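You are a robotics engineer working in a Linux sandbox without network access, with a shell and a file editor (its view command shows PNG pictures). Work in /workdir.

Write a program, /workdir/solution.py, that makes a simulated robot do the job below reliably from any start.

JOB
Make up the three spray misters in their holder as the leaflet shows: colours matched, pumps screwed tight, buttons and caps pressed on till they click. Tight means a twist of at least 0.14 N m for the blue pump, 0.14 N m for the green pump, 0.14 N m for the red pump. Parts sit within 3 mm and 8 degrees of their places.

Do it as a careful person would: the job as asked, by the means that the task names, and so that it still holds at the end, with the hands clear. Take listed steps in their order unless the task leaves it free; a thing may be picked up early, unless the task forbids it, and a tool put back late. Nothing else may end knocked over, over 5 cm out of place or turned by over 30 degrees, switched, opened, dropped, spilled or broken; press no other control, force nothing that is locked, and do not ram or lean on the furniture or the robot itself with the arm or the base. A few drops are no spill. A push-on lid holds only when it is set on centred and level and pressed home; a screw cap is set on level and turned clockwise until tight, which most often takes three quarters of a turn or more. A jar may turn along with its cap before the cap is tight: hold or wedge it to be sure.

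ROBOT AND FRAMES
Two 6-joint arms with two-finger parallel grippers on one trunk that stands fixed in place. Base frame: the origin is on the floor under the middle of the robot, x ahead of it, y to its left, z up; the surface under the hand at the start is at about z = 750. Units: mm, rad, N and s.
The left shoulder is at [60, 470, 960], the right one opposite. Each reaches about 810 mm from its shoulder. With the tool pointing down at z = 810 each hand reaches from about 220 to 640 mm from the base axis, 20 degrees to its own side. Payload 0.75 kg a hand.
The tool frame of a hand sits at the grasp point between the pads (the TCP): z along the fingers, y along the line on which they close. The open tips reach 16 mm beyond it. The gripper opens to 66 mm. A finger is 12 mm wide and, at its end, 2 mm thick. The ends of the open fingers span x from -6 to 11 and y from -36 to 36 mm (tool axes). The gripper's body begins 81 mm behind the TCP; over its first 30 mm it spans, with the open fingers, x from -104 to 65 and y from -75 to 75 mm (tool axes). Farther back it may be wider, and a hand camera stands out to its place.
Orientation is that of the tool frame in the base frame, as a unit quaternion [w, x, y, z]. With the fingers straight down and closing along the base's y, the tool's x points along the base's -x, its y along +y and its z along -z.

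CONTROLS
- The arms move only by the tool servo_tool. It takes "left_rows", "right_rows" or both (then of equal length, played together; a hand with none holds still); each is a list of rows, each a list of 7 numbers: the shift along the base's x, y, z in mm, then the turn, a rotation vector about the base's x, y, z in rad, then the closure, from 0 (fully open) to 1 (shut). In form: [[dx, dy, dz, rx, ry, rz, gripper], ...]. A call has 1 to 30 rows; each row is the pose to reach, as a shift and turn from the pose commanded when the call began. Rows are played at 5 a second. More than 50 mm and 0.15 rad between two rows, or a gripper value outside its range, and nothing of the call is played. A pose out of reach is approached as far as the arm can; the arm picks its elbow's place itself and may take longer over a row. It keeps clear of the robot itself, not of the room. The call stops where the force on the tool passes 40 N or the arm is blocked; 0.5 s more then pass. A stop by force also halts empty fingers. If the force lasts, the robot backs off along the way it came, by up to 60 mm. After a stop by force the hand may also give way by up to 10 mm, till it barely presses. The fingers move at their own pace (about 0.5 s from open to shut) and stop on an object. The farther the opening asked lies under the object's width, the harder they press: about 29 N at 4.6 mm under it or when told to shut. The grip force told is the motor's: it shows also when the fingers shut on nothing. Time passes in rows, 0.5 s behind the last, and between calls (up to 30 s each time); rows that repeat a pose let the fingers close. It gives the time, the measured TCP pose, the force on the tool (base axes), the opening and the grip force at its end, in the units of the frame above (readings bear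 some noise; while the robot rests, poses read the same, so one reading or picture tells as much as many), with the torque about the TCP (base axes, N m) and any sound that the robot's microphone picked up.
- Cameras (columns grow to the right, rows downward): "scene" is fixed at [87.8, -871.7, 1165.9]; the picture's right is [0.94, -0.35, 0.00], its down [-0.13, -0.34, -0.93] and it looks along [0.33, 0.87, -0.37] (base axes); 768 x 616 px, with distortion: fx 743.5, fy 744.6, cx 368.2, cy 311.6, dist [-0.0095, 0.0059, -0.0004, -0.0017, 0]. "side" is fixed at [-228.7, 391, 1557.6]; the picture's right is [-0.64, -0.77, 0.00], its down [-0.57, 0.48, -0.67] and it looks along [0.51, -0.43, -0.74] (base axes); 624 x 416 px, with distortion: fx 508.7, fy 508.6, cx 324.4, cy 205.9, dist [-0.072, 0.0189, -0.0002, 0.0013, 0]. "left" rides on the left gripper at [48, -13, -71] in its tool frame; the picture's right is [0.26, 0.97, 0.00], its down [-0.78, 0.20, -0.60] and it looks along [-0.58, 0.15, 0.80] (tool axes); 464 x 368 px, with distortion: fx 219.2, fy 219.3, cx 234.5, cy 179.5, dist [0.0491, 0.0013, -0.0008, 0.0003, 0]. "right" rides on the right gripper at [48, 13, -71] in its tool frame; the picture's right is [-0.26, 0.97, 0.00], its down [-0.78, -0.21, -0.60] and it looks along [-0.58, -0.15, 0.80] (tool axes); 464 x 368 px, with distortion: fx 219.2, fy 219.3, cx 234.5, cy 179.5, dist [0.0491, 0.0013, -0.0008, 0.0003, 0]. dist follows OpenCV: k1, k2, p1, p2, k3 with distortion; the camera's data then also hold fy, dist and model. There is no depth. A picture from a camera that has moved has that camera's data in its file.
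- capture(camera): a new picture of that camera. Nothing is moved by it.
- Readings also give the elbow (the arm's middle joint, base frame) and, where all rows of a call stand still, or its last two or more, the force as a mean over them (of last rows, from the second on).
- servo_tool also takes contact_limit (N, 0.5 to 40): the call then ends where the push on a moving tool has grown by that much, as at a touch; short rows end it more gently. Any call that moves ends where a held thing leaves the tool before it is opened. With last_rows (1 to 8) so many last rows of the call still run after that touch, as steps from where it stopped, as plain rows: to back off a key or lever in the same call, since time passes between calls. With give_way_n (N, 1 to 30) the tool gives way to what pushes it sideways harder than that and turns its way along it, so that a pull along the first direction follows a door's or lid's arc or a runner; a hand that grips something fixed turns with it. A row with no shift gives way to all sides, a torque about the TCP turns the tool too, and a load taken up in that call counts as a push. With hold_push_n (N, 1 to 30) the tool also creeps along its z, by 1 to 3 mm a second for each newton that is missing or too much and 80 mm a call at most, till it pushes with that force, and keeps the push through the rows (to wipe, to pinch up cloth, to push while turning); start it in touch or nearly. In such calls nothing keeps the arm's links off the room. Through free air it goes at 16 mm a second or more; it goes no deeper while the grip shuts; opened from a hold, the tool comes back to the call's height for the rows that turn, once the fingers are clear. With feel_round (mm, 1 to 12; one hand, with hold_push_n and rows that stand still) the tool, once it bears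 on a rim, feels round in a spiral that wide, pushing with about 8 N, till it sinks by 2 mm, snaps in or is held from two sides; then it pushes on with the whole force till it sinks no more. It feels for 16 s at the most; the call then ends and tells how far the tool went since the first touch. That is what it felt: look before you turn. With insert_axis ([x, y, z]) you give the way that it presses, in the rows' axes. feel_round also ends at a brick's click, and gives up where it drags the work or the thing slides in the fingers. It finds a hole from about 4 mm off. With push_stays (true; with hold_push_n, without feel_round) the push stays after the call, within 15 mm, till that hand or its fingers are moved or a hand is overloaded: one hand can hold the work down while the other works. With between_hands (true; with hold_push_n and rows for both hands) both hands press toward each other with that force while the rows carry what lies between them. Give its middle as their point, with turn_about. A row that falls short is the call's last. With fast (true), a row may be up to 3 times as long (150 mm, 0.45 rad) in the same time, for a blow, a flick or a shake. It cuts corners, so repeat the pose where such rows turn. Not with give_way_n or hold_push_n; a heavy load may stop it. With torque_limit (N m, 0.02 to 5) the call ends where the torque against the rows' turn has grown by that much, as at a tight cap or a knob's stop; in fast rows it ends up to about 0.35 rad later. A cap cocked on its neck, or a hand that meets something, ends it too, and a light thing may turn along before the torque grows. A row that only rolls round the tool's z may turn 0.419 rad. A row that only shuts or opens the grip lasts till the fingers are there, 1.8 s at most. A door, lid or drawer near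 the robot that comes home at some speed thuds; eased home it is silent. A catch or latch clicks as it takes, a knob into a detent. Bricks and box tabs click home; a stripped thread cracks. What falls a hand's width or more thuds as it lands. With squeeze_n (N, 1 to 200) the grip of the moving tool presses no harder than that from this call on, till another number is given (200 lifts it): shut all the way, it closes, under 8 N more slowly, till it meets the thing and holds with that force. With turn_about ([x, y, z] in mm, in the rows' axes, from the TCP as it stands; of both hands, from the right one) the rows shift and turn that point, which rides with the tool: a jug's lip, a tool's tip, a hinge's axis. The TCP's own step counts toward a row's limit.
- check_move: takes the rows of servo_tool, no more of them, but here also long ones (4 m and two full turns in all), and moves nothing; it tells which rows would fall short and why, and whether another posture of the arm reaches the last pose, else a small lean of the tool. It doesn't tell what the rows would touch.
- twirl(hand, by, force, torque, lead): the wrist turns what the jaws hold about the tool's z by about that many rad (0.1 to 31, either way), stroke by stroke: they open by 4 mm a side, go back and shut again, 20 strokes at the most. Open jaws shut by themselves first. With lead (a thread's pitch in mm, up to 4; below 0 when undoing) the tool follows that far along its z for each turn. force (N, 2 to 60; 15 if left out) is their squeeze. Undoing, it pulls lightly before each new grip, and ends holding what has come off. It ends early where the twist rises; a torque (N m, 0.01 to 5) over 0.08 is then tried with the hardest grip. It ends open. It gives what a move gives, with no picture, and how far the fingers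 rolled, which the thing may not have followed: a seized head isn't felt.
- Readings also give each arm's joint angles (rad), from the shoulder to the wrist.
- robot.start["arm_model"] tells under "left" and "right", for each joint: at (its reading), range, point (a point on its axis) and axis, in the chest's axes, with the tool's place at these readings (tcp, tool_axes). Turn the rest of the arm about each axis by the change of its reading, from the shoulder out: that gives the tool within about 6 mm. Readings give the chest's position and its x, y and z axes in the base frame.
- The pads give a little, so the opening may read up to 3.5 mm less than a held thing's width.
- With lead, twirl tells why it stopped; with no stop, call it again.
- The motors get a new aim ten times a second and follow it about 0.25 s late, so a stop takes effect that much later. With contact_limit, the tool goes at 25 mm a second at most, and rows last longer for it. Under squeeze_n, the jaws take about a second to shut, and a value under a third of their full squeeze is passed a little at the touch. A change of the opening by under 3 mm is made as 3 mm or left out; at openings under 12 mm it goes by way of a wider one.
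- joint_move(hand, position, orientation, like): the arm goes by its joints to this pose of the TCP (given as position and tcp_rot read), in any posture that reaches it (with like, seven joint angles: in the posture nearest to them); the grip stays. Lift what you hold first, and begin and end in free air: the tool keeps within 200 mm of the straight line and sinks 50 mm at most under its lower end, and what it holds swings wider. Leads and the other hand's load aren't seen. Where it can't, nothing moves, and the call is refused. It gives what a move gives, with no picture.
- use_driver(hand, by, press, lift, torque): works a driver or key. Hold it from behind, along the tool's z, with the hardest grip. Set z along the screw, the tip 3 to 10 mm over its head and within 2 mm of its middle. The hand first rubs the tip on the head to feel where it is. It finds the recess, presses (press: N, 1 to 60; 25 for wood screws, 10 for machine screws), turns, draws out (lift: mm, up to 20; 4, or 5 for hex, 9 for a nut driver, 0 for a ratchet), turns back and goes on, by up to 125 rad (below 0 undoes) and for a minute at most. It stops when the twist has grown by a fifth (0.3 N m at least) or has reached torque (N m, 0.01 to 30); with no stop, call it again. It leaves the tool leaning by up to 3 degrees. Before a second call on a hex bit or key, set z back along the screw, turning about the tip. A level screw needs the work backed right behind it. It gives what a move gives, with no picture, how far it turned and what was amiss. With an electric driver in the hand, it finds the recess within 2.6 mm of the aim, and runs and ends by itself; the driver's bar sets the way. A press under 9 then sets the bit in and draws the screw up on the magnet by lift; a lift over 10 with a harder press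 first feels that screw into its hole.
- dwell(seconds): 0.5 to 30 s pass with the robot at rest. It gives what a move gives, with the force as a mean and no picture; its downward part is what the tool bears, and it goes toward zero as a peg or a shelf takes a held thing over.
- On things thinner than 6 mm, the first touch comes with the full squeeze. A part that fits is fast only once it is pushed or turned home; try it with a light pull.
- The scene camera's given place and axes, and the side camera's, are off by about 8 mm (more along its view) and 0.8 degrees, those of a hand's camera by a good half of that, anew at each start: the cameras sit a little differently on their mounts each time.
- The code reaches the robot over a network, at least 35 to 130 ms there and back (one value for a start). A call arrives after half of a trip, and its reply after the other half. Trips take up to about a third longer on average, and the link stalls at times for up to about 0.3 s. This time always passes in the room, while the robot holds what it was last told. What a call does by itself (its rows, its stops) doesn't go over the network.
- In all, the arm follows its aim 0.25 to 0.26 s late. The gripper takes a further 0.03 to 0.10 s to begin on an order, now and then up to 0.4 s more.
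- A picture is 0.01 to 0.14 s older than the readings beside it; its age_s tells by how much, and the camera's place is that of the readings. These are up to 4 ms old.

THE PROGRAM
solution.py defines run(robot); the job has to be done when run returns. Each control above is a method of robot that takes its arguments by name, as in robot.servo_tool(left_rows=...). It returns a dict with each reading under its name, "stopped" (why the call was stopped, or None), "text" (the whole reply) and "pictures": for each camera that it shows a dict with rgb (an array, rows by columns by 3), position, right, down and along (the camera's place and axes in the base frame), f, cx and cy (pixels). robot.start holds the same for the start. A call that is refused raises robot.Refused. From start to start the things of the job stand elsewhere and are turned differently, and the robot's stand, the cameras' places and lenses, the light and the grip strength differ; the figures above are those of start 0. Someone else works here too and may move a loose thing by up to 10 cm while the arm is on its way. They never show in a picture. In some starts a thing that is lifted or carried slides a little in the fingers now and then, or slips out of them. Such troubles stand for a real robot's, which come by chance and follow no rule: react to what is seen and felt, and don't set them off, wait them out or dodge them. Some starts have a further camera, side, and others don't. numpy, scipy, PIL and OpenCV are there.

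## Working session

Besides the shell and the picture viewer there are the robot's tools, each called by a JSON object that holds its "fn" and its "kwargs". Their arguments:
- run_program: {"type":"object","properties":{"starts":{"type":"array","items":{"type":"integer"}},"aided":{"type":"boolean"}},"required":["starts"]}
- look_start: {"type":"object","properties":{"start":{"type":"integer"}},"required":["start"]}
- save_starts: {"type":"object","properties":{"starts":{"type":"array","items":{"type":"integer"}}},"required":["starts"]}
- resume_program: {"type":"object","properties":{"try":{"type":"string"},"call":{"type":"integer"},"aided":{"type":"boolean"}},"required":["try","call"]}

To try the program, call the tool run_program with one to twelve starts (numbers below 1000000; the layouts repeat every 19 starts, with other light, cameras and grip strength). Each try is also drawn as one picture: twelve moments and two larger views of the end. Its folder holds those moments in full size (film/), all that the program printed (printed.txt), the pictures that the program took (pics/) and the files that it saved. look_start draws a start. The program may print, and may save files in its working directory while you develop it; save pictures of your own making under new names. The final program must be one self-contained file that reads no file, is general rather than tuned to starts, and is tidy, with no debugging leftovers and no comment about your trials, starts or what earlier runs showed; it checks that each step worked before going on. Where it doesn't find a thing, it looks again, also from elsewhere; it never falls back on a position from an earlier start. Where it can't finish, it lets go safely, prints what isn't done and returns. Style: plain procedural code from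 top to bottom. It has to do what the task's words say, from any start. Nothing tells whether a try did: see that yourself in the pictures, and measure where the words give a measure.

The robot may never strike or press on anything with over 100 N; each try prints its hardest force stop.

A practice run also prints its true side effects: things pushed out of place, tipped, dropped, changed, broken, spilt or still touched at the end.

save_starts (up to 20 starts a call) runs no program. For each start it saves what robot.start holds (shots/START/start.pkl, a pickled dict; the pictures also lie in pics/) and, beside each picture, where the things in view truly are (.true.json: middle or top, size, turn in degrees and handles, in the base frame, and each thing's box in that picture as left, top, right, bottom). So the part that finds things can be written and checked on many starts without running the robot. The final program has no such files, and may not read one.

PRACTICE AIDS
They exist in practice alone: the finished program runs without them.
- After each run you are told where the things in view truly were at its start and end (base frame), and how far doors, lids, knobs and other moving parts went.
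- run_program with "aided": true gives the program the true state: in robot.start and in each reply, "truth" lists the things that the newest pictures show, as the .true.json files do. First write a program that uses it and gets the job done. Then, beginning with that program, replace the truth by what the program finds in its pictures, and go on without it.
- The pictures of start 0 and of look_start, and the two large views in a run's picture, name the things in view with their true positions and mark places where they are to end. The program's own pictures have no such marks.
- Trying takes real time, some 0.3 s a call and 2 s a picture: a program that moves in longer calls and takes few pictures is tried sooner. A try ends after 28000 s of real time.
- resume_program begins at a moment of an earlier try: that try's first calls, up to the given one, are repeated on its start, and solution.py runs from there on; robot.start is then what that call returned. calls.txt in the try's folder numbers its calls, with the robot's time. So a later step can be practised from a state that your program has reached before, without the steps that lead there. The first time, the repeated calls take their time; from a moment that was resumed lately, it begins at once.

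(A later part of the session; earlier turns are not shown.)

```bash
cd /workdir; ls; cat build.sh; cat dev/full.py; wc -l src/*.py; cat src/a_geo.py src/b_est.py
```

```text
an1.py
an2.py
ba.py
ba0.pkl
ba1.pkl
ba2.py
ba3.py
build.sh
dev
e0.py
ffit.pkl
ffit.py
ke.py
ke2.py
kin.py
mont.py
ov.py
pics
plot.py
runs
shots
solution.py
src
src_v1
src_v2
src_v3
src_v4
src_v5
src_v6
start0
top.py
tr.py
v
vis.py
vis0.py
#!/bin/bash
# usage: build.sh [dev-main]
cd /workdir
if [ -z "$1" ]; then cat src/[a-z]_*.py > solution.py; else cat src/[a-z]_*.py dev/common.py dev/$1.py > solution.py; fi
python -c "import ast;ast.parse(open('/workdir/solution.py').read())"
RESUME='/workdir/runs/030_start66/ck_cap0.pkl'
  109 src/a_geo.py
  133 src/b_est.py
  223 src/c_vis.py
  251 src/d_look.py
  207 src/e_move.py
  154 src/f_survey.py
  356 src/g_ops.py
  204 src/h_holder.py
  174 src/i_job.py
 1811 total
"""Makes up three spray misters in their holder, guided by the two hand cameras.

Units are mm, rad and N; a pose is a 4 x 4 matrix. Every part is drawn about its upright z axis from its foot.
"""
import re
from types import SimpleNamespace as Record

import cv2
import numpy as np
from scipy.ndimage import map_coordinates
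from scipy.spatial.transform import Rotation

RED, GREEN, BLUE, GREY, EITHER = range(5)
COLOURS = {RED: 'red', GREEN: 'green', BLUE: 'blue'}
UP = np.array([0., 0., 1.])
TABLE, TRAY = 750., 753.8
# The beam that the arms stand on.
BEAM_FRONT, BEAM_TOP = 176., 826.

HOLDER_SIZE, POCKET_SIZE, LABEL_SIZE = (310., 100., 34.), (51.2, 41.4), (72., 20.)
POCKET_X, POCKET_Y, LABEL_Y = {BLUE: -100., GREEN: 0., RED: 100.}, 5., -34.
BOTTLE_HALF, BOTTLE_CORNER, SLEEVE = (24.1, 19.1), 6.7, (7.8, 78.3)
# A bottle gives in the grip: by these shares it shrinks between the fingers and swells across them.
SQUASH, BULGE = .07, .02

# The round bodies of each part as (radius, foot, top, chamfer at the top), and its bore.
DRUMS = dict(bottle=[(11.9, 94., 120., 0.)], ring=[(17.5, 0., 9.5, .7)],
             tube=[(2.1, 0., 96., 0.), (7.4, 96., 112.5, 0.), (11.5, 112.5, 114.5, 0.)],
             pump=[(15., 0., 19., 1.3), (9.9, 19., 26.8, .3), (2., 26.8, 36.7, 0.)],
             button=[(7., 0., 14.5, .3)], cap=[(11., 0., 29., 0.)])
BORE = dict(bottle=9.15, ring=12.75, tube=6.25)

# The inner face of a finger in the tool frame: its two tip corners, the ways of its edges from there, the pad's middle.
TIP_A, TIP_B = np.array([7.98, .75, 16.8]), np.array([-1.92, .4, 15.8])
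EDGE_A, EDGE_B = np.array([.197, .45, -1.]), np.array([-.35, .094, -1.])
PAD = np.array([3., 0., 10.])
OPEN = 66.


class Setback(Exception):
    """A step has not worked."""


# ---------------------------------------------------------------- poses

def rot(w):
    return cv2.Rodrigues(np.asarray(w, float))[0]


def rotvec(R):
    return Rotation.from_matrix(R).as_rotvec()


def pose(p=(0, 0, 0), R=np.eye(3)):
    T = np.eye(4)
    T[:3, :3], T[:3, 3] = R, p
    return T


def inv(T):
    return pose(-T[:3, :3].T @ T[:3, 3], T[:3, :3].T)


def apply(T, points):
    return np.asarray(points, float) @ T[:3, :3].T + T[:3, 3]


def nudged(T, step):
    return pose(T[:3, 3] + step[:3], rot(step[3:]) @ T[:3, :3])


def between(A, B):
    """The step that takes pose A to pose B."""
    return np.r_[B[:3, 3] - A[:3, 3], rotvec(B[:3, :3] @ A[:3, :3].T)]


def raised(T, height):
    return pose(T[:3, 3] + height * UP, T[:3, :3])


def unit(v):
    return v / np.maximum(np.linalg.norm(v, axis=-1, keepdims=True), 1e-12)


def heading(v):
    return np.arctan2(v[1], v[0])


def wrapped(angle, period=2 * np.pi):
    return (angle + period / 2) % period - period / 2


def carried(lever):
    """Turns a small step of a frame into the step of a frame fixed to it at this lever."""
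    A = np.eye(6)
    A[:3, 3:] = np.cross(np.eye(3), lever).T
    return A


def both(R):
    return np.kron(np.eye(2), R)


def hand_pose(pad, azimuth, tilt=0.):
    """The tool with its pads at this point, closing level, its fingers leaning by tilt toward the azimuth."""
    R = rot(azimuth * UP) @ rot([0, np.pi - tilt, 0])
    return pose(np.asarray(pad, float) - R @ PAD, R)


# ---------------------------------------------------------------- what is known of arms and things
# One Kalman filter holds the errors of both arms' readings and the poses of all things.

JOINTS = [0, 1, 3, 4, 5, 6]
# Joint offsets, joint sag, shift and lean of the shoulder, offset of the tool, and a rest that changes with posture.
ARM_ERRORS = np.r_[[.04] * 6, [.03] * 4, [8.] * 3, [.01] * 2, [1.5] * 3, [.005] * 3, [.6] * 3, [.002] * 3]
POSTURE = slice(21, 27)
WRIST, LEAST_ELBOW = np.array([0., 0., -200.]), .4


def add_states(world, spread):
    n = len(world.cov)
    world.cov = np.pad(world.cov, (0, len(spread)))
    world.cov[n:, n:] = np.diag(np.square(spread))
    return slice(n, n + len(spread))


def new_hand(world, name):
    start = world.robot.start
    model, lens = start['arm_model'][name], start['pictures'][name]
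    chest = np.array(start['chest position'])
    tool = pose(model['tcp'] + chest, Rotation.from_matrix(np.transpose(model['tool_axes'])).as_matrix())
    axes = Rotation.from_matrix(np.transpose([lens['right'], lens['down'], lens['along']])).as_matrix()
    hand = Record(kind='hand', parent=None, name=name, tool=tool, at=np.array(model['at'])[JOINTS], range=np.array(model['range'])[JOINTS],
                  axes=unit(np.array(model['axis'])[JOINTS]), points=np.array(model['point'])[JOINTS] + chest,
                  error=np.zeros(len(ARM_ERRORS)), states=add_states(world, ARM_ERRORS), lens=lens,
                  mount=inv(tool) @ pose(lens['position'], axes), closure=0., gap=OPEN, held=None,
                  sent=tool, sag=np.zeros(6), way=0., rub=0., parked=False)
    hand.q, hand.shoulder, hand.range[2, 0] = hand.at, hand.points[1], LEAST_ELBOW
    hand.span = np.linalg.norm(apply(chain(hand, hand.range[:, 0])[0], WRIST) - hand.shoulder)
    return hand


def chain(hand, q):
    """The tool's pose as the robot reads it at these joint angles, and its Jacobian."""
    T, axes, points = np.eye(4), [], []
    for axis, point, angle in zip(hand.axes, hand.points, q - hand.at):
        axes.append(T[:3, :3] @ axis)
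        points.append(apply(T, point))
        R = rot(axis * angle)
        T = T @ pose(point - R @ point, R)
    T = T @ hand.tool
    return T, np.vstack([np.cross(axes, T[:3, 3] - points).T, np.transpose(axes)])


def true_chain(hand, q):
    """The tool's true pose at these readings, and how it changes with the arm's errors."""
    e = hand.error
    load = chain(hand, q)[1][2, 1:5] / 500
    T, J = chain(hand, q + e[:6] + np.r_[0, e[6:10] * load, 0])
    lean = rot([e[13], e[14], 0])
    tool = e[15:21] + e[POSTURE]
    T = pose(hand.shoulder + e[10:13] - lean @ hand.shoulder, lean) @ T @ pose(tool[:3], rot(tool[3:]))
    return T, np.hstack([J, J[:, 1:5] * load, carried(T[:3, 3] - hand.shoulder)[:, :5], both(T[:3, :3]), both(T[:3, :3])])


def take_readings(world, hand, reply):
    angles = np.array(reply[hand.name + '_joint angles'])[JOINTS]
    w, x, y, z = reply[hand.name + '_tcp_rot']
    T, J = chain(hand, angles)
    miss = between(T, pose(reply[hand.name + '_position'], Rotation.from_quat([x, y, z, w]).as_matrix()))
    weight = 1 / np.r_[[.08] * 3, [8e-4] * 3] ** 2
    q = angles + np.linalg.solve(J.T * weight @ J + np.eye(6) / 5e-4 ** 2, J.T * weight @ miss)
    kept = np.exp(-np.linalg.norm(q - hand.q) / 1.5)
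    rest = np.arange(len(world.cov))[hand.states][POSTURE]
    hand.error[POSTURE] *= kept
    world.cov[rest] *= kept
    world.cov[:, rest] *= kept
    world.cov[rest, rest] += (1 - kept ** 2) * ARM_ERRORS[POSTURE] ** 2
    hand.q, hand.gap, hand.force = q, reply[hand.name + '_finger_gap'], np.array(reply[hand.name + '_ft_force'])


def new_thing(world, kind, colour, T, spread, parent=None):
    """A thing lies at T in its parent's frame: the room, the holder, a bottle or a hand."""
    thing = Record(kind=kind, colour=colour, T=T, parent=parent, support=None, hits=0, misses=0, home=None, clicked=False, fast=False)
    spare = world.spare.pop() if world.spare else None
    thing.states = spare or add_states(world, spread)
    reset(world, thing, T, spread, parent)
    world.things.append(thing)
    return thing


def forget(world, thing):
    world.things[:] = [t for t in world.things if t is not thing]
    world.spare.append(thing.states)


def reset(world, thing, T, spread, parent):
    thing.T, thing.parent = T, parent
    world.cov[thing.states] = world.cov[:, thing.states] = 0
    loosen(world, thing, spread)


def loosen(world, thing, spread):
    world.cov[thing.states, thing.states] += np.diag(np.square(spread))


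def locate(world, thing):
    """A thing's pose in the room, and how it changes with the filter's states."""
    F = np.zeros((6, len(world.cov)))
    if thing is None:
        return np.eye(4), F
    if thing.kind == 'hand':
        T, F[:, thing.states] = true_chain(thing, thing.q)
        return T, F
    base, F = locate(world, thing.parent)
    T = base @ thing.T
    F = carried(T[:3, 3] - base[:3, 3]) @ F
    F[:, thing.states] += both(base[:3, :3])
    return T, F


def place_of(thing):
    if thing is None:
        return np.eye(4)
    return true_chain(thing, thing.q)[0] if thing.kind == 'hand' else place_of(thing.parent) @ thing.T


def correct(world, change):
    for hand in world.hands:
        hand.error += change[hand.states]
    for thing in world.things:
        thing.T = nudged(thing.T, change[thing.states])


def stand_upright(world, thing, height):
    """Tells the filter that a thing stands upright at this height in its parent."""
    states = np.arange(thing.states.start + 2, thing.states.start + 5)
    gain = world.cov[:, states] @ np.linalg.inv(world.cov[np.ix_(states, states)] + np.diag(np.square([.3, .003, .003])))
    world.cov = world.cov - gain @ world.cov[states]
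    correct(world, gain @ [height - thing.T[2, 3], *np.cross(thing.T[:3, 2], UP)[:2]])
```

```bash
cd /workdir; cat src/h_holder.py src/i_job.py
```

```text
# ---------------------------------------------------------------- dragging the holder

# A place of the holder is its x, y and turn. A way is sought among places that lie on a grid round the present one.
PLACE_STEP, PLACE_SPAN = np.array([10., 10., .1]), np.array([24, 18, 16])
# How far from its middle the table's friction acts on the holder, and how thick the shut fingers are.
FRICTION_ARM, FINGERS = 110., 8.
# The wrist of a pushing hand stays bent by this much.
LEAST_WRIST = .28


def holder_place(world):
    T = place_of(world.holder)
    return np.array([*T[:2, 3], heading(T[:3, 0])])


def holder_pose(place):
    return pose([*place[:2], TABLE], rot(place[2] * UP))


def free_table(world):
    """How far each point of the grid is from anything that lies on the table, and where the table's front edge is."""
    shades = np.sort(np.nan_to_num(world.shades, nan=-1.), 0)
    count = (shades >= 0).sum(0)
    shade = np.take_along_axis(shades, (len(shades) - 1 - count // 3)[None], 0)[0]
    edge = np.percentile(GRID[(cv2.blur(shade, (3, 1))[:, 40:-40] > 128).argmax(0), 0, 0], 30)
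    beside = (np.abs(apply(inv(holder_pose(world.first_place)), GRID)[..., :2]) - np.divide(HOLDER_SIZE[:2], 2)).max(-1)
    free = (shade > 128) | (beside < 10) | (beside < 18) & (count < 3) | (GRID[..., 0] < edge + 10)
    free = cv2.morphologyEx(free.astype(np.uint8), cv2.MORPH_CLOSE, np.ones((5, 5), np.uint8)) > 0
    free &= (GRID[..., 0] < GRID[beside < 12, 0].max()) & (GRID[..., 0] > 150)
    outside, inside = (5 * cv2.distanceTransform(cells.astype(np.uint8), cv2.DIST_L2, 5) for cells in (free, ~free))
    return outside - inside, edge


def spread_out(places, points):
    """Points of the holder's frame on the table, for each of many places."""
    c, s = np.cos(places[:, 2:]), np.sin(places[:, 2:])
    return np.stack([places[:, :1] + c * points[:, 0] - s * points[:, 1], places[:, 1:2] + s * points[:, 0] + c * points[:, 1]], -1)


def pockets_at(places):
    return spread_out(places, np.array([(x, POCKET_Y) for x in POCKET_X.values()]))


def cost_for_work(world, places):
    """How awkward the work is with the holder at each place; over 100 it may fail."""
    spans = {hand.name: np.linalg.norm(pockets_at(places) - hand.shoulder[:2], axis=-1) for hand in world.hands}
    bottler, topper = (spans[nearest_hand(world, world.trays[kind]).name] for kind in ('bottle', 'pump'))
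    limits = [(np.minimum(*spans.values()).max(1), 535, 560, 2.5), (topper.max(1), 570, 650, 1.), (bottler.min(1), 590, 640, 1.5)]
    cramped = 2 * np.maximum(BEAM_FRONT + 110 - places[:, 0], 0)
    return cramped + sum(weight * np.maximum(span - easy, 0) + 100 * (span > most) for span, easy, most, weight in limits)


def cost_off_home(world, places):
    """How far each place is from where the holder stood, beyond what does not matter."""
    off = places - world.home
    return 2 * np.maximum(np.hypot(off[:, 0], off[:, 1]) - 20, 0) + 2 * FRICTION_ARM * np.maximum(np.abs(wrapped(off[:, 2])) - .17, 0)


def nudges(start, touch, way, **more):
    """A short and a long move of the fingers in the holder's frame, with the holder's places halfway and after."""
    places = [np.zeros(3)]
    for _ in range(10):
        lever = rot(places[-1][2] * UP) @ touch
        turn = np.cross(lever, way) / (FRICTION_ARM ** 2 + lever @ lever)
        places.append(places[-1] + 5 * (way - np.cross(turn, lever) + turn))
    for count in 4, 10:
        yield Record(ends=np.array([start, touch + 5 * count * way]), passes=np.array([places[count // 2], places[count]]), **more)


def pulls(world):
    """The ways to pull the holder by an empty pocket."""
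    filled = [t.T[0, 3] for t in known(world, 'bottle') if t.parent is world.holder]
    for x in POCKET_X.values():
        for angle in ANY_TURN if all(abs(x - other) > 30 for other in filled) else []:
            way, start = rot(angle * UP)[:, 0], np.array([x, POCKET_Y, 0])
            touch = start + way * ((np.divide(POCKET_SIZE, 2) - FINGERS) / np.maximum(np.abs(way[:2]), 1e-6)).min()
            yield from nudges(start, touch, way, plan=plan_pull, wrist=np.zeros(3), spans=(0, 700), least_x=0)


def pushes(world):
    """The ways to push the holder by a side."""
    for angle in ANY_TURN[::6]:
        inward, along = rot(angle * UP)[:, :2].T
        depth, width = np.abs([inward, along]) @ HOLDER_SIZE / 2
        for offset in (-140, -100, -50, 0, 50, 100, 140) if width > depth else (-32, 0, 32):
            touch = offset * along - (depth + FINGERS) * inward
            for slant in -.4, 0., .4:
                yield from nudges(touch - 10 * inward, touch, rot(slant * UP) @ inward, plan=plan_push, wrist=-65 * inward, spans=(290, 580), least_x=240)


def plan_pull(world, option):
    """A hand that can make this pull, and its two poses; or None."""
    points = apply(place_of(world.holder), option.ends + (HOLDER_SIZE[2] - 9) * UP)
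    hand = nearest_hand(world, points.mean(0))
    for tilt in np.radians([0, 10, 20, 30]):
        for swivel in 0., .5, -.5, 1., -1.:
            poses = [hand_pose(point, heading(points[0] - hand.shoulder) + swivel, tilt) for point in points]
            if len(list(usable(world, hand, poses, 50., 0., [world.holder], .3))) == 2:
                return hand, poses
    return None


def plan_push(world, option):
    """A hand that can make this push, and its two poses, leaning and turned so that they keep best clear of the misters; or None."""
    holder, outline, ways = place_of(world.holder), gripper_points(0.), []
    points = apply(holder, option.ends + (HOLDER_SIZE[2] - 12) * UP)
    undone = holder @ inv(raised(holder_pose(option.passes[1]), -TABLE)) @ inv(holder)
    for tilt in np.radians([14, 20, 26]):
        for roll in ANY_TURN:
            poses = [hand_pose(point, heading(holder[:3, :3] @ -option.wrist), tilt) @ pose(PAD, rot(roll * UP)) @ pose(-PAD) for point in points]
            ways.append((min(clearance(world, apply(T, outline), [world.holder]) for T in (poses[0], undone @ poses[1])), poses))
    load = [t for t in world.things if root_of(t) is world.holder]
    for room, poses in sorted(ways, key=lambda way: -way[0]):
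        for hand in sorted(world.hands, key=lambda hand: np.linalg.norm(points[0] - hand.shoulder)) if room > 10 else []:
            if len(list(usable(world, hand, poses, 170., 0., load, .3))) == 2 and min(joints_for(hand, T)[4] for T in poses) > LEAST_WRIST:
                D('ROOM', round(room))
                return hand, poses
    return None


def plan_moves(world, options, cost):
    """The first moves of the ways to a better place that keep clear of what lies on the table, the best first, with their gains."""
    cells = np.indices(2 * PLACE_SPAN + 1).reshape(3, -1).T
    places, here = holder_place(world) + (cells - PLACE_SPAN) * PLACE_STEP, len(cells) // 2
    room, edge = free_table(world)
    rim = np.vstack(rectangle(np.zeros(3), HOLDER_SIZE[:2], 1, GREY, 12.))[:, :2]
    gaps = np.vstack([sample(room, (spread_out(some, rim) - GRID[0, 0, :2])[..., ::-1] / 5) for some in np.array_split(places, 8)])
    risk = (np.maximum(15 - gaps, 0) ** 2).sum(1) / 100 + np.maximum(edge + 40 - places[:, 0], 0) / 3
    overhang = np.maximum(edge + 45 - pockets_at(places)[..., 0].min(1), 0)
    staying = cost(world, places) + 3 * overhang + 3 * np.minimum(risk, 30) * (np.arange(len(cells)) != here)

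    def at(values, cells):
        return map_coordinates(values.reshape(2 * PLACE_SPAN + 1), cells, order=1, mode='nearest')

    for option in options:
        reached = np.dstack([spread_out(places, option.passes), places[:, 2:] + option.passes[:, 2]])
        halfway, option.after = np.float32((reached - places[0]) / PLACE_STEP).transpose(1, 2, 0).copy()
        risks = at(risk, halfway), at(risk, option.after)
        wrists = spread_out(places, option.ends + option.wrist)
        spans = np.array([np.linalg.norm(wrists - hand.shoulder[:2], axis=-1) for hand in world.hands])
        span = np.where(spans.min(2) < option.spans[0], np.inf, spans.max(2)).min(0)
        blocked = (np.maximum(*risks) > risk + 4) | (span > option.spans[1]) | (spread_out(places, option.ends)[..., 0].min(1) < option.least_x)
        effort = 4 + .05 * np.linalg.norm(option.ends[1] - option.ends[0]) + 2 * sum(risks) + .1 * np.maximum(span - 590, 0)
        option.place, option.effort = reached[here, 1].copy(), np.where(blocked, np.inf, effort)
    best = staying
    for _ in range(5):
        for option in options:
            best = np.minimum(best, option.effort + at(best, option.after))
    for option in options:
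        option.gain = staying[here] - option.effort[here] - at(best, option.after[:, [here]])[0]
    return sorted(options, key=lambda option: -option.gain)


def slide(world, hand, poses, place):
    """Sets the shut fingers to the holder, draws them along and looks where it has got to."""
    holder = world.holder
    poses = inv(place_of(holder)) @ poses

    def goal():
        return place_of(holder) @ poses[0]

    view = view_from(world, hand, raised(goal(), 70))
    if not seen(holder):
        return find_holder(world, view)
    hand.closure = 1.
    if lower(world, hand, goal, PAD, looks=[35], watch=[holder], longest=12.) > 5:
        raise Setback('something is in the way of the hand')
    D('HOOKED', holder_place(world) * [1, 1, 57.3], 'to', place * [1, 1, 57.3], true_of('holder', np.zeros(3)))
    world.home = holder_place(world) if world.home is None else world.home
    A, B = place_of(holder) @ poses
    haul(world, hand, A, B)
    reset(world, holder, holder_pose(place), [8., 8., 0, 0, 0, .08], None)
    move(world, hand, nudged(place_of(hand), -6 * unit(between(A, B))), 6.)
    move(world, hand, raised(place_of(hand), 35), 12.)
    view = view_from(world, *next(search_poses(world, [holder.T[:3, 3]])))
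    spot_holder(world, view)
    find_holder(world, view)
    D('HOLDER', holder_place(world) * [1, 1, 57.3], holder.support, true_of('holder', np.zeros(3)))


def shift_holder(world, moves, cost, least_gain):
    """Slides the holder till no better place is worth the while."""
    for count in range(16):
        options = [option for option in plan_moves(world, list(moves(world)), cost) if option.gain > (8 if count else least_gain)]
        for option in options[:24]:
            plan = option.plan(world, option)
            if plan is not None:
                D('DRAG', plan[0].name, option.ends[:, :2].ravel(), round(option.gain), cost(world, holder_place(world)[None]))
                slide(world, *plan, option.place)
                break
        else:
            break
    world.settled = holder_place(world)


def fetch_holder(world):
    """Draws the holder to where the hands work well, if it stands awkwardly."""
    shift_holder(world, pulls, cost_for_work, 45)


def return_holder(world):
    """Pushes a holder that was drawn away back to where it stood."""
    if world.home is not None:
        shift_holder(world, pushes, cost_off_home, 8)
# ---------------------------------------------------------------- the job

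STEPS = ('bottle', 'ring', 'tube', 'pump', 'button', 'cap')


def off_seat(world, part, colour):
    """How far a part lies to the side of this seat and above it."""
    shift = apply(inv(seat_place(world, part.kind, colour)), place_of(part)[:3, 3])
    return np.hypot(*shift[:2]), shift[2]


def carry(world, part, colour, tilts):
    plan = plan_grip(world, part, colour, tilts)
    if plan is not None:
        D('plan', nm(part), colour, plan[0].name, np.degrees(plan[1:]))
        pick(world, plan[0], part, *plan[1:])
        put(world, plan[0], colour)
    return plan is not None


def bring(world, part, colour):
    """Takes a part to its seat. A far seat is reached by way of a free nearer one, from which the other hand takes over."""
    if carry(world, part, colour, (0, 8, 16)):
        return
    if part.kind in ('bottle', 'ring') and part.parent is None:
        for other in COLOURS:
            if other != colour and (part.kind, other) not in world.fitted and carry(world, part, other, (0, 8, 16)):
                break
    if not carry(world, part, colour, (0, 8, 16, 22, 28, 34, 40)):
        raise Setback('it is out of reach')


def check_seated(world, part, colour):
    """Looks at a part till it has been seen on its seat."""
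    poses = search_poses(world, [grip_point(part)])
    for _ in range(3):
        if not seen(part):
            view_from(world, *next(poses))
    if not seen(part):
        lose_track(world, part, 'it is not to be seen on its seat')
    aside, above = off_seat(world, part, colour)
    D('SEATED', nm(part), round(aside, 1), round(above, 1), true_of(part.kind, place_of(part)[:3, 3]))
    if not is_seated(world, part, colour):
        raise Setback('it sits askew')


def is_seated(world, part, colour):
    aside, above = off_seat(world, part, colour)
    return aside < 3 and above < (8. if part.kind == 'pump' else 4.) and (part.clicked or part.kind not in ('button', 'cap'))


def look_on_seats(world, kind, colour):
    """A part that was lost over a free seat may have dropped onto it."""
    for other in COLOURS:
        parent, local = seat_of(world, kind, other)
        spot = seat_place(world, kind, other)[:3, 3]
        if (kind, other) not in world.fitted and np.linalg.norm((spot - world.hint)[:2]) < 30:
            view = view_from(world, *next(search_poses(world, [spot])))
            for height in 0., 5., ENTRY[kind] if kind != 'tube' else 16.:
                part = new_thing(world, kind, colour if kind in COLOURED else None, raised(local, height), [.7, .7, 2.5, .03, .03, .03], parent)
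                observe(world, view, part)
                if seen(part):
                    return
                forget(world, part)


def fit(world, kind, colour):
    hand = next((hand for hand in world.hands if hand.held is not None), None)
    if hand is not None:
        part = hand.held
        put(world, hand, colour)
    else:
        if world.hint is not None:
            look_on_seats(world, kind, colour)
        if np.linalg.norm((holder_place(world) - world.settled) / PLACE_STEP) > 1.5:
            fetch_holder(world)
        done = [id(t) for t in world.fitted.values()]
        begun = [t for t in known(world, kind, colour if kind in COLOURED else None) if t.parent is not None and id(t) not in done]
        part = begun[0] if begun else loose_part(world, kind, colour)
        if not is_seated(world, part, colour):
            bring(world, part, colour)
    check_seated(world, part, colour)
    if kind == 'pump':
        screw_tight(world, part)
    parent, local = seat_of(world, kind, colour)
    if kind == 'bottle':
        stand_upright(world, part, SEAT[kind])
    else:
        reset(world, part, local, [.3, .3, .5, .005, .005, 0], parent)
    world.fitted[kind, colour], world.hint, part.fast = part, None, kind in ('pump', 'button', 'cap')


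def check_misters(world):
    """Looks over the finished misters; a bottle or cap that is not seen on its seat no longer counts as fitted."""
    for part in world.things:
        part.support = None
    for colour in COLOURS:
        for kind in 'bottle', 'cap':
            part = world.fitted.pop((kind, colour))
            check_seated(world, part, colour)
            world.fitted[kind, colour] = part


def back_off(world):
    for hand in world.hands:
        if not hand.parked:
            if hand.held is None:
                set_fingers(world, hand, min(OPEN, hand.gap + 12))
            move(world, hand, raised(place_of(hand), max(0, min(50, 1000 - place_of(hand)[2, 3]))), 10.)


def persist(world, name, action, *arguments):
    """Tries a step till it works, backing off after each setback."""
    for world.attempt in range(7):
        try:
            if world.attempt:
                back_off(world)
            return action(world, *arguments)
        except (Setback, world.robot.Refused) as setback:
            print(f'{name}: {setback}')
            D('SETBACK', name, setback)
    raise Setback(f'gave up at the {name}')


def take_stock(world):
    left, right = world.hands
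    survey(world, right, 'pump', ['tube', 'button', 'cap'])
    survey(world, left, 'ring', ['bottle'])
    if not known(world, 'holder'):
        raise Setback('the holder is not to be seen')
    add_rack(world)
    world.holder = known(world, 'holder')[0]
    world.first_place = holder_place(world)


def new_world(robot):
    world = Record(robot=robot, reply=robot.start, cov=np.zeros((0, 0)), things=[], spare=[], shades=[], trays={}, fitted={},
                   home=None, holder=None, hint=None, clicks=0, attempt=0, chance=np.random.default_rng(0))
    world.hands = [new_hand(world, name) for name in ('left', 'right')]
    return world


def work(world):
    if world.holder is None:
        persist(world, 'survey', take_stock)
        checkpoint(world, 'survey')
    persist(world, 'holder', fetch_holder)
    for kind in STEPS:
        source = nearest_hand(world, world.trays[kind])
        for colour in sorted(COLOURS, key=lambda c: -np.linalg.norm(seat_place(world, 'bottle', c)[:3, 3] - source.shoulder)):
            if (kind, colour) not in world.fitted:
                checkpoint(world, f'{kind}{colour}')
                persist(world, f'{COLOURS[colour]} {kind}', fit, kind, colour)
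    checkpoint(world, 'return')
    persist(world, 'holder', return_holder)
    check_misters(world)


def run(robot):
    world = new_world(robot)
    try:
        work(world)
    except Setback as setback:
        print(setback)
    for hand in world.hands:
        try:
            if hand.held is not None:
                put_back(world, hand)
            hand.closure = 0.
            park(world, hand)
        except (Setback, robot.Refused) as setback:
            print(f'{hand.name} hand: {setback}')
    missing = [f'{COLOURS[colour]} {kind}' for kind in STEPS for colour in COLOURS if (kind, colour) not in world.fitted]
    print('Not done: ' + ', '.join(missing) if missing else 'The three misters are made up.')
```

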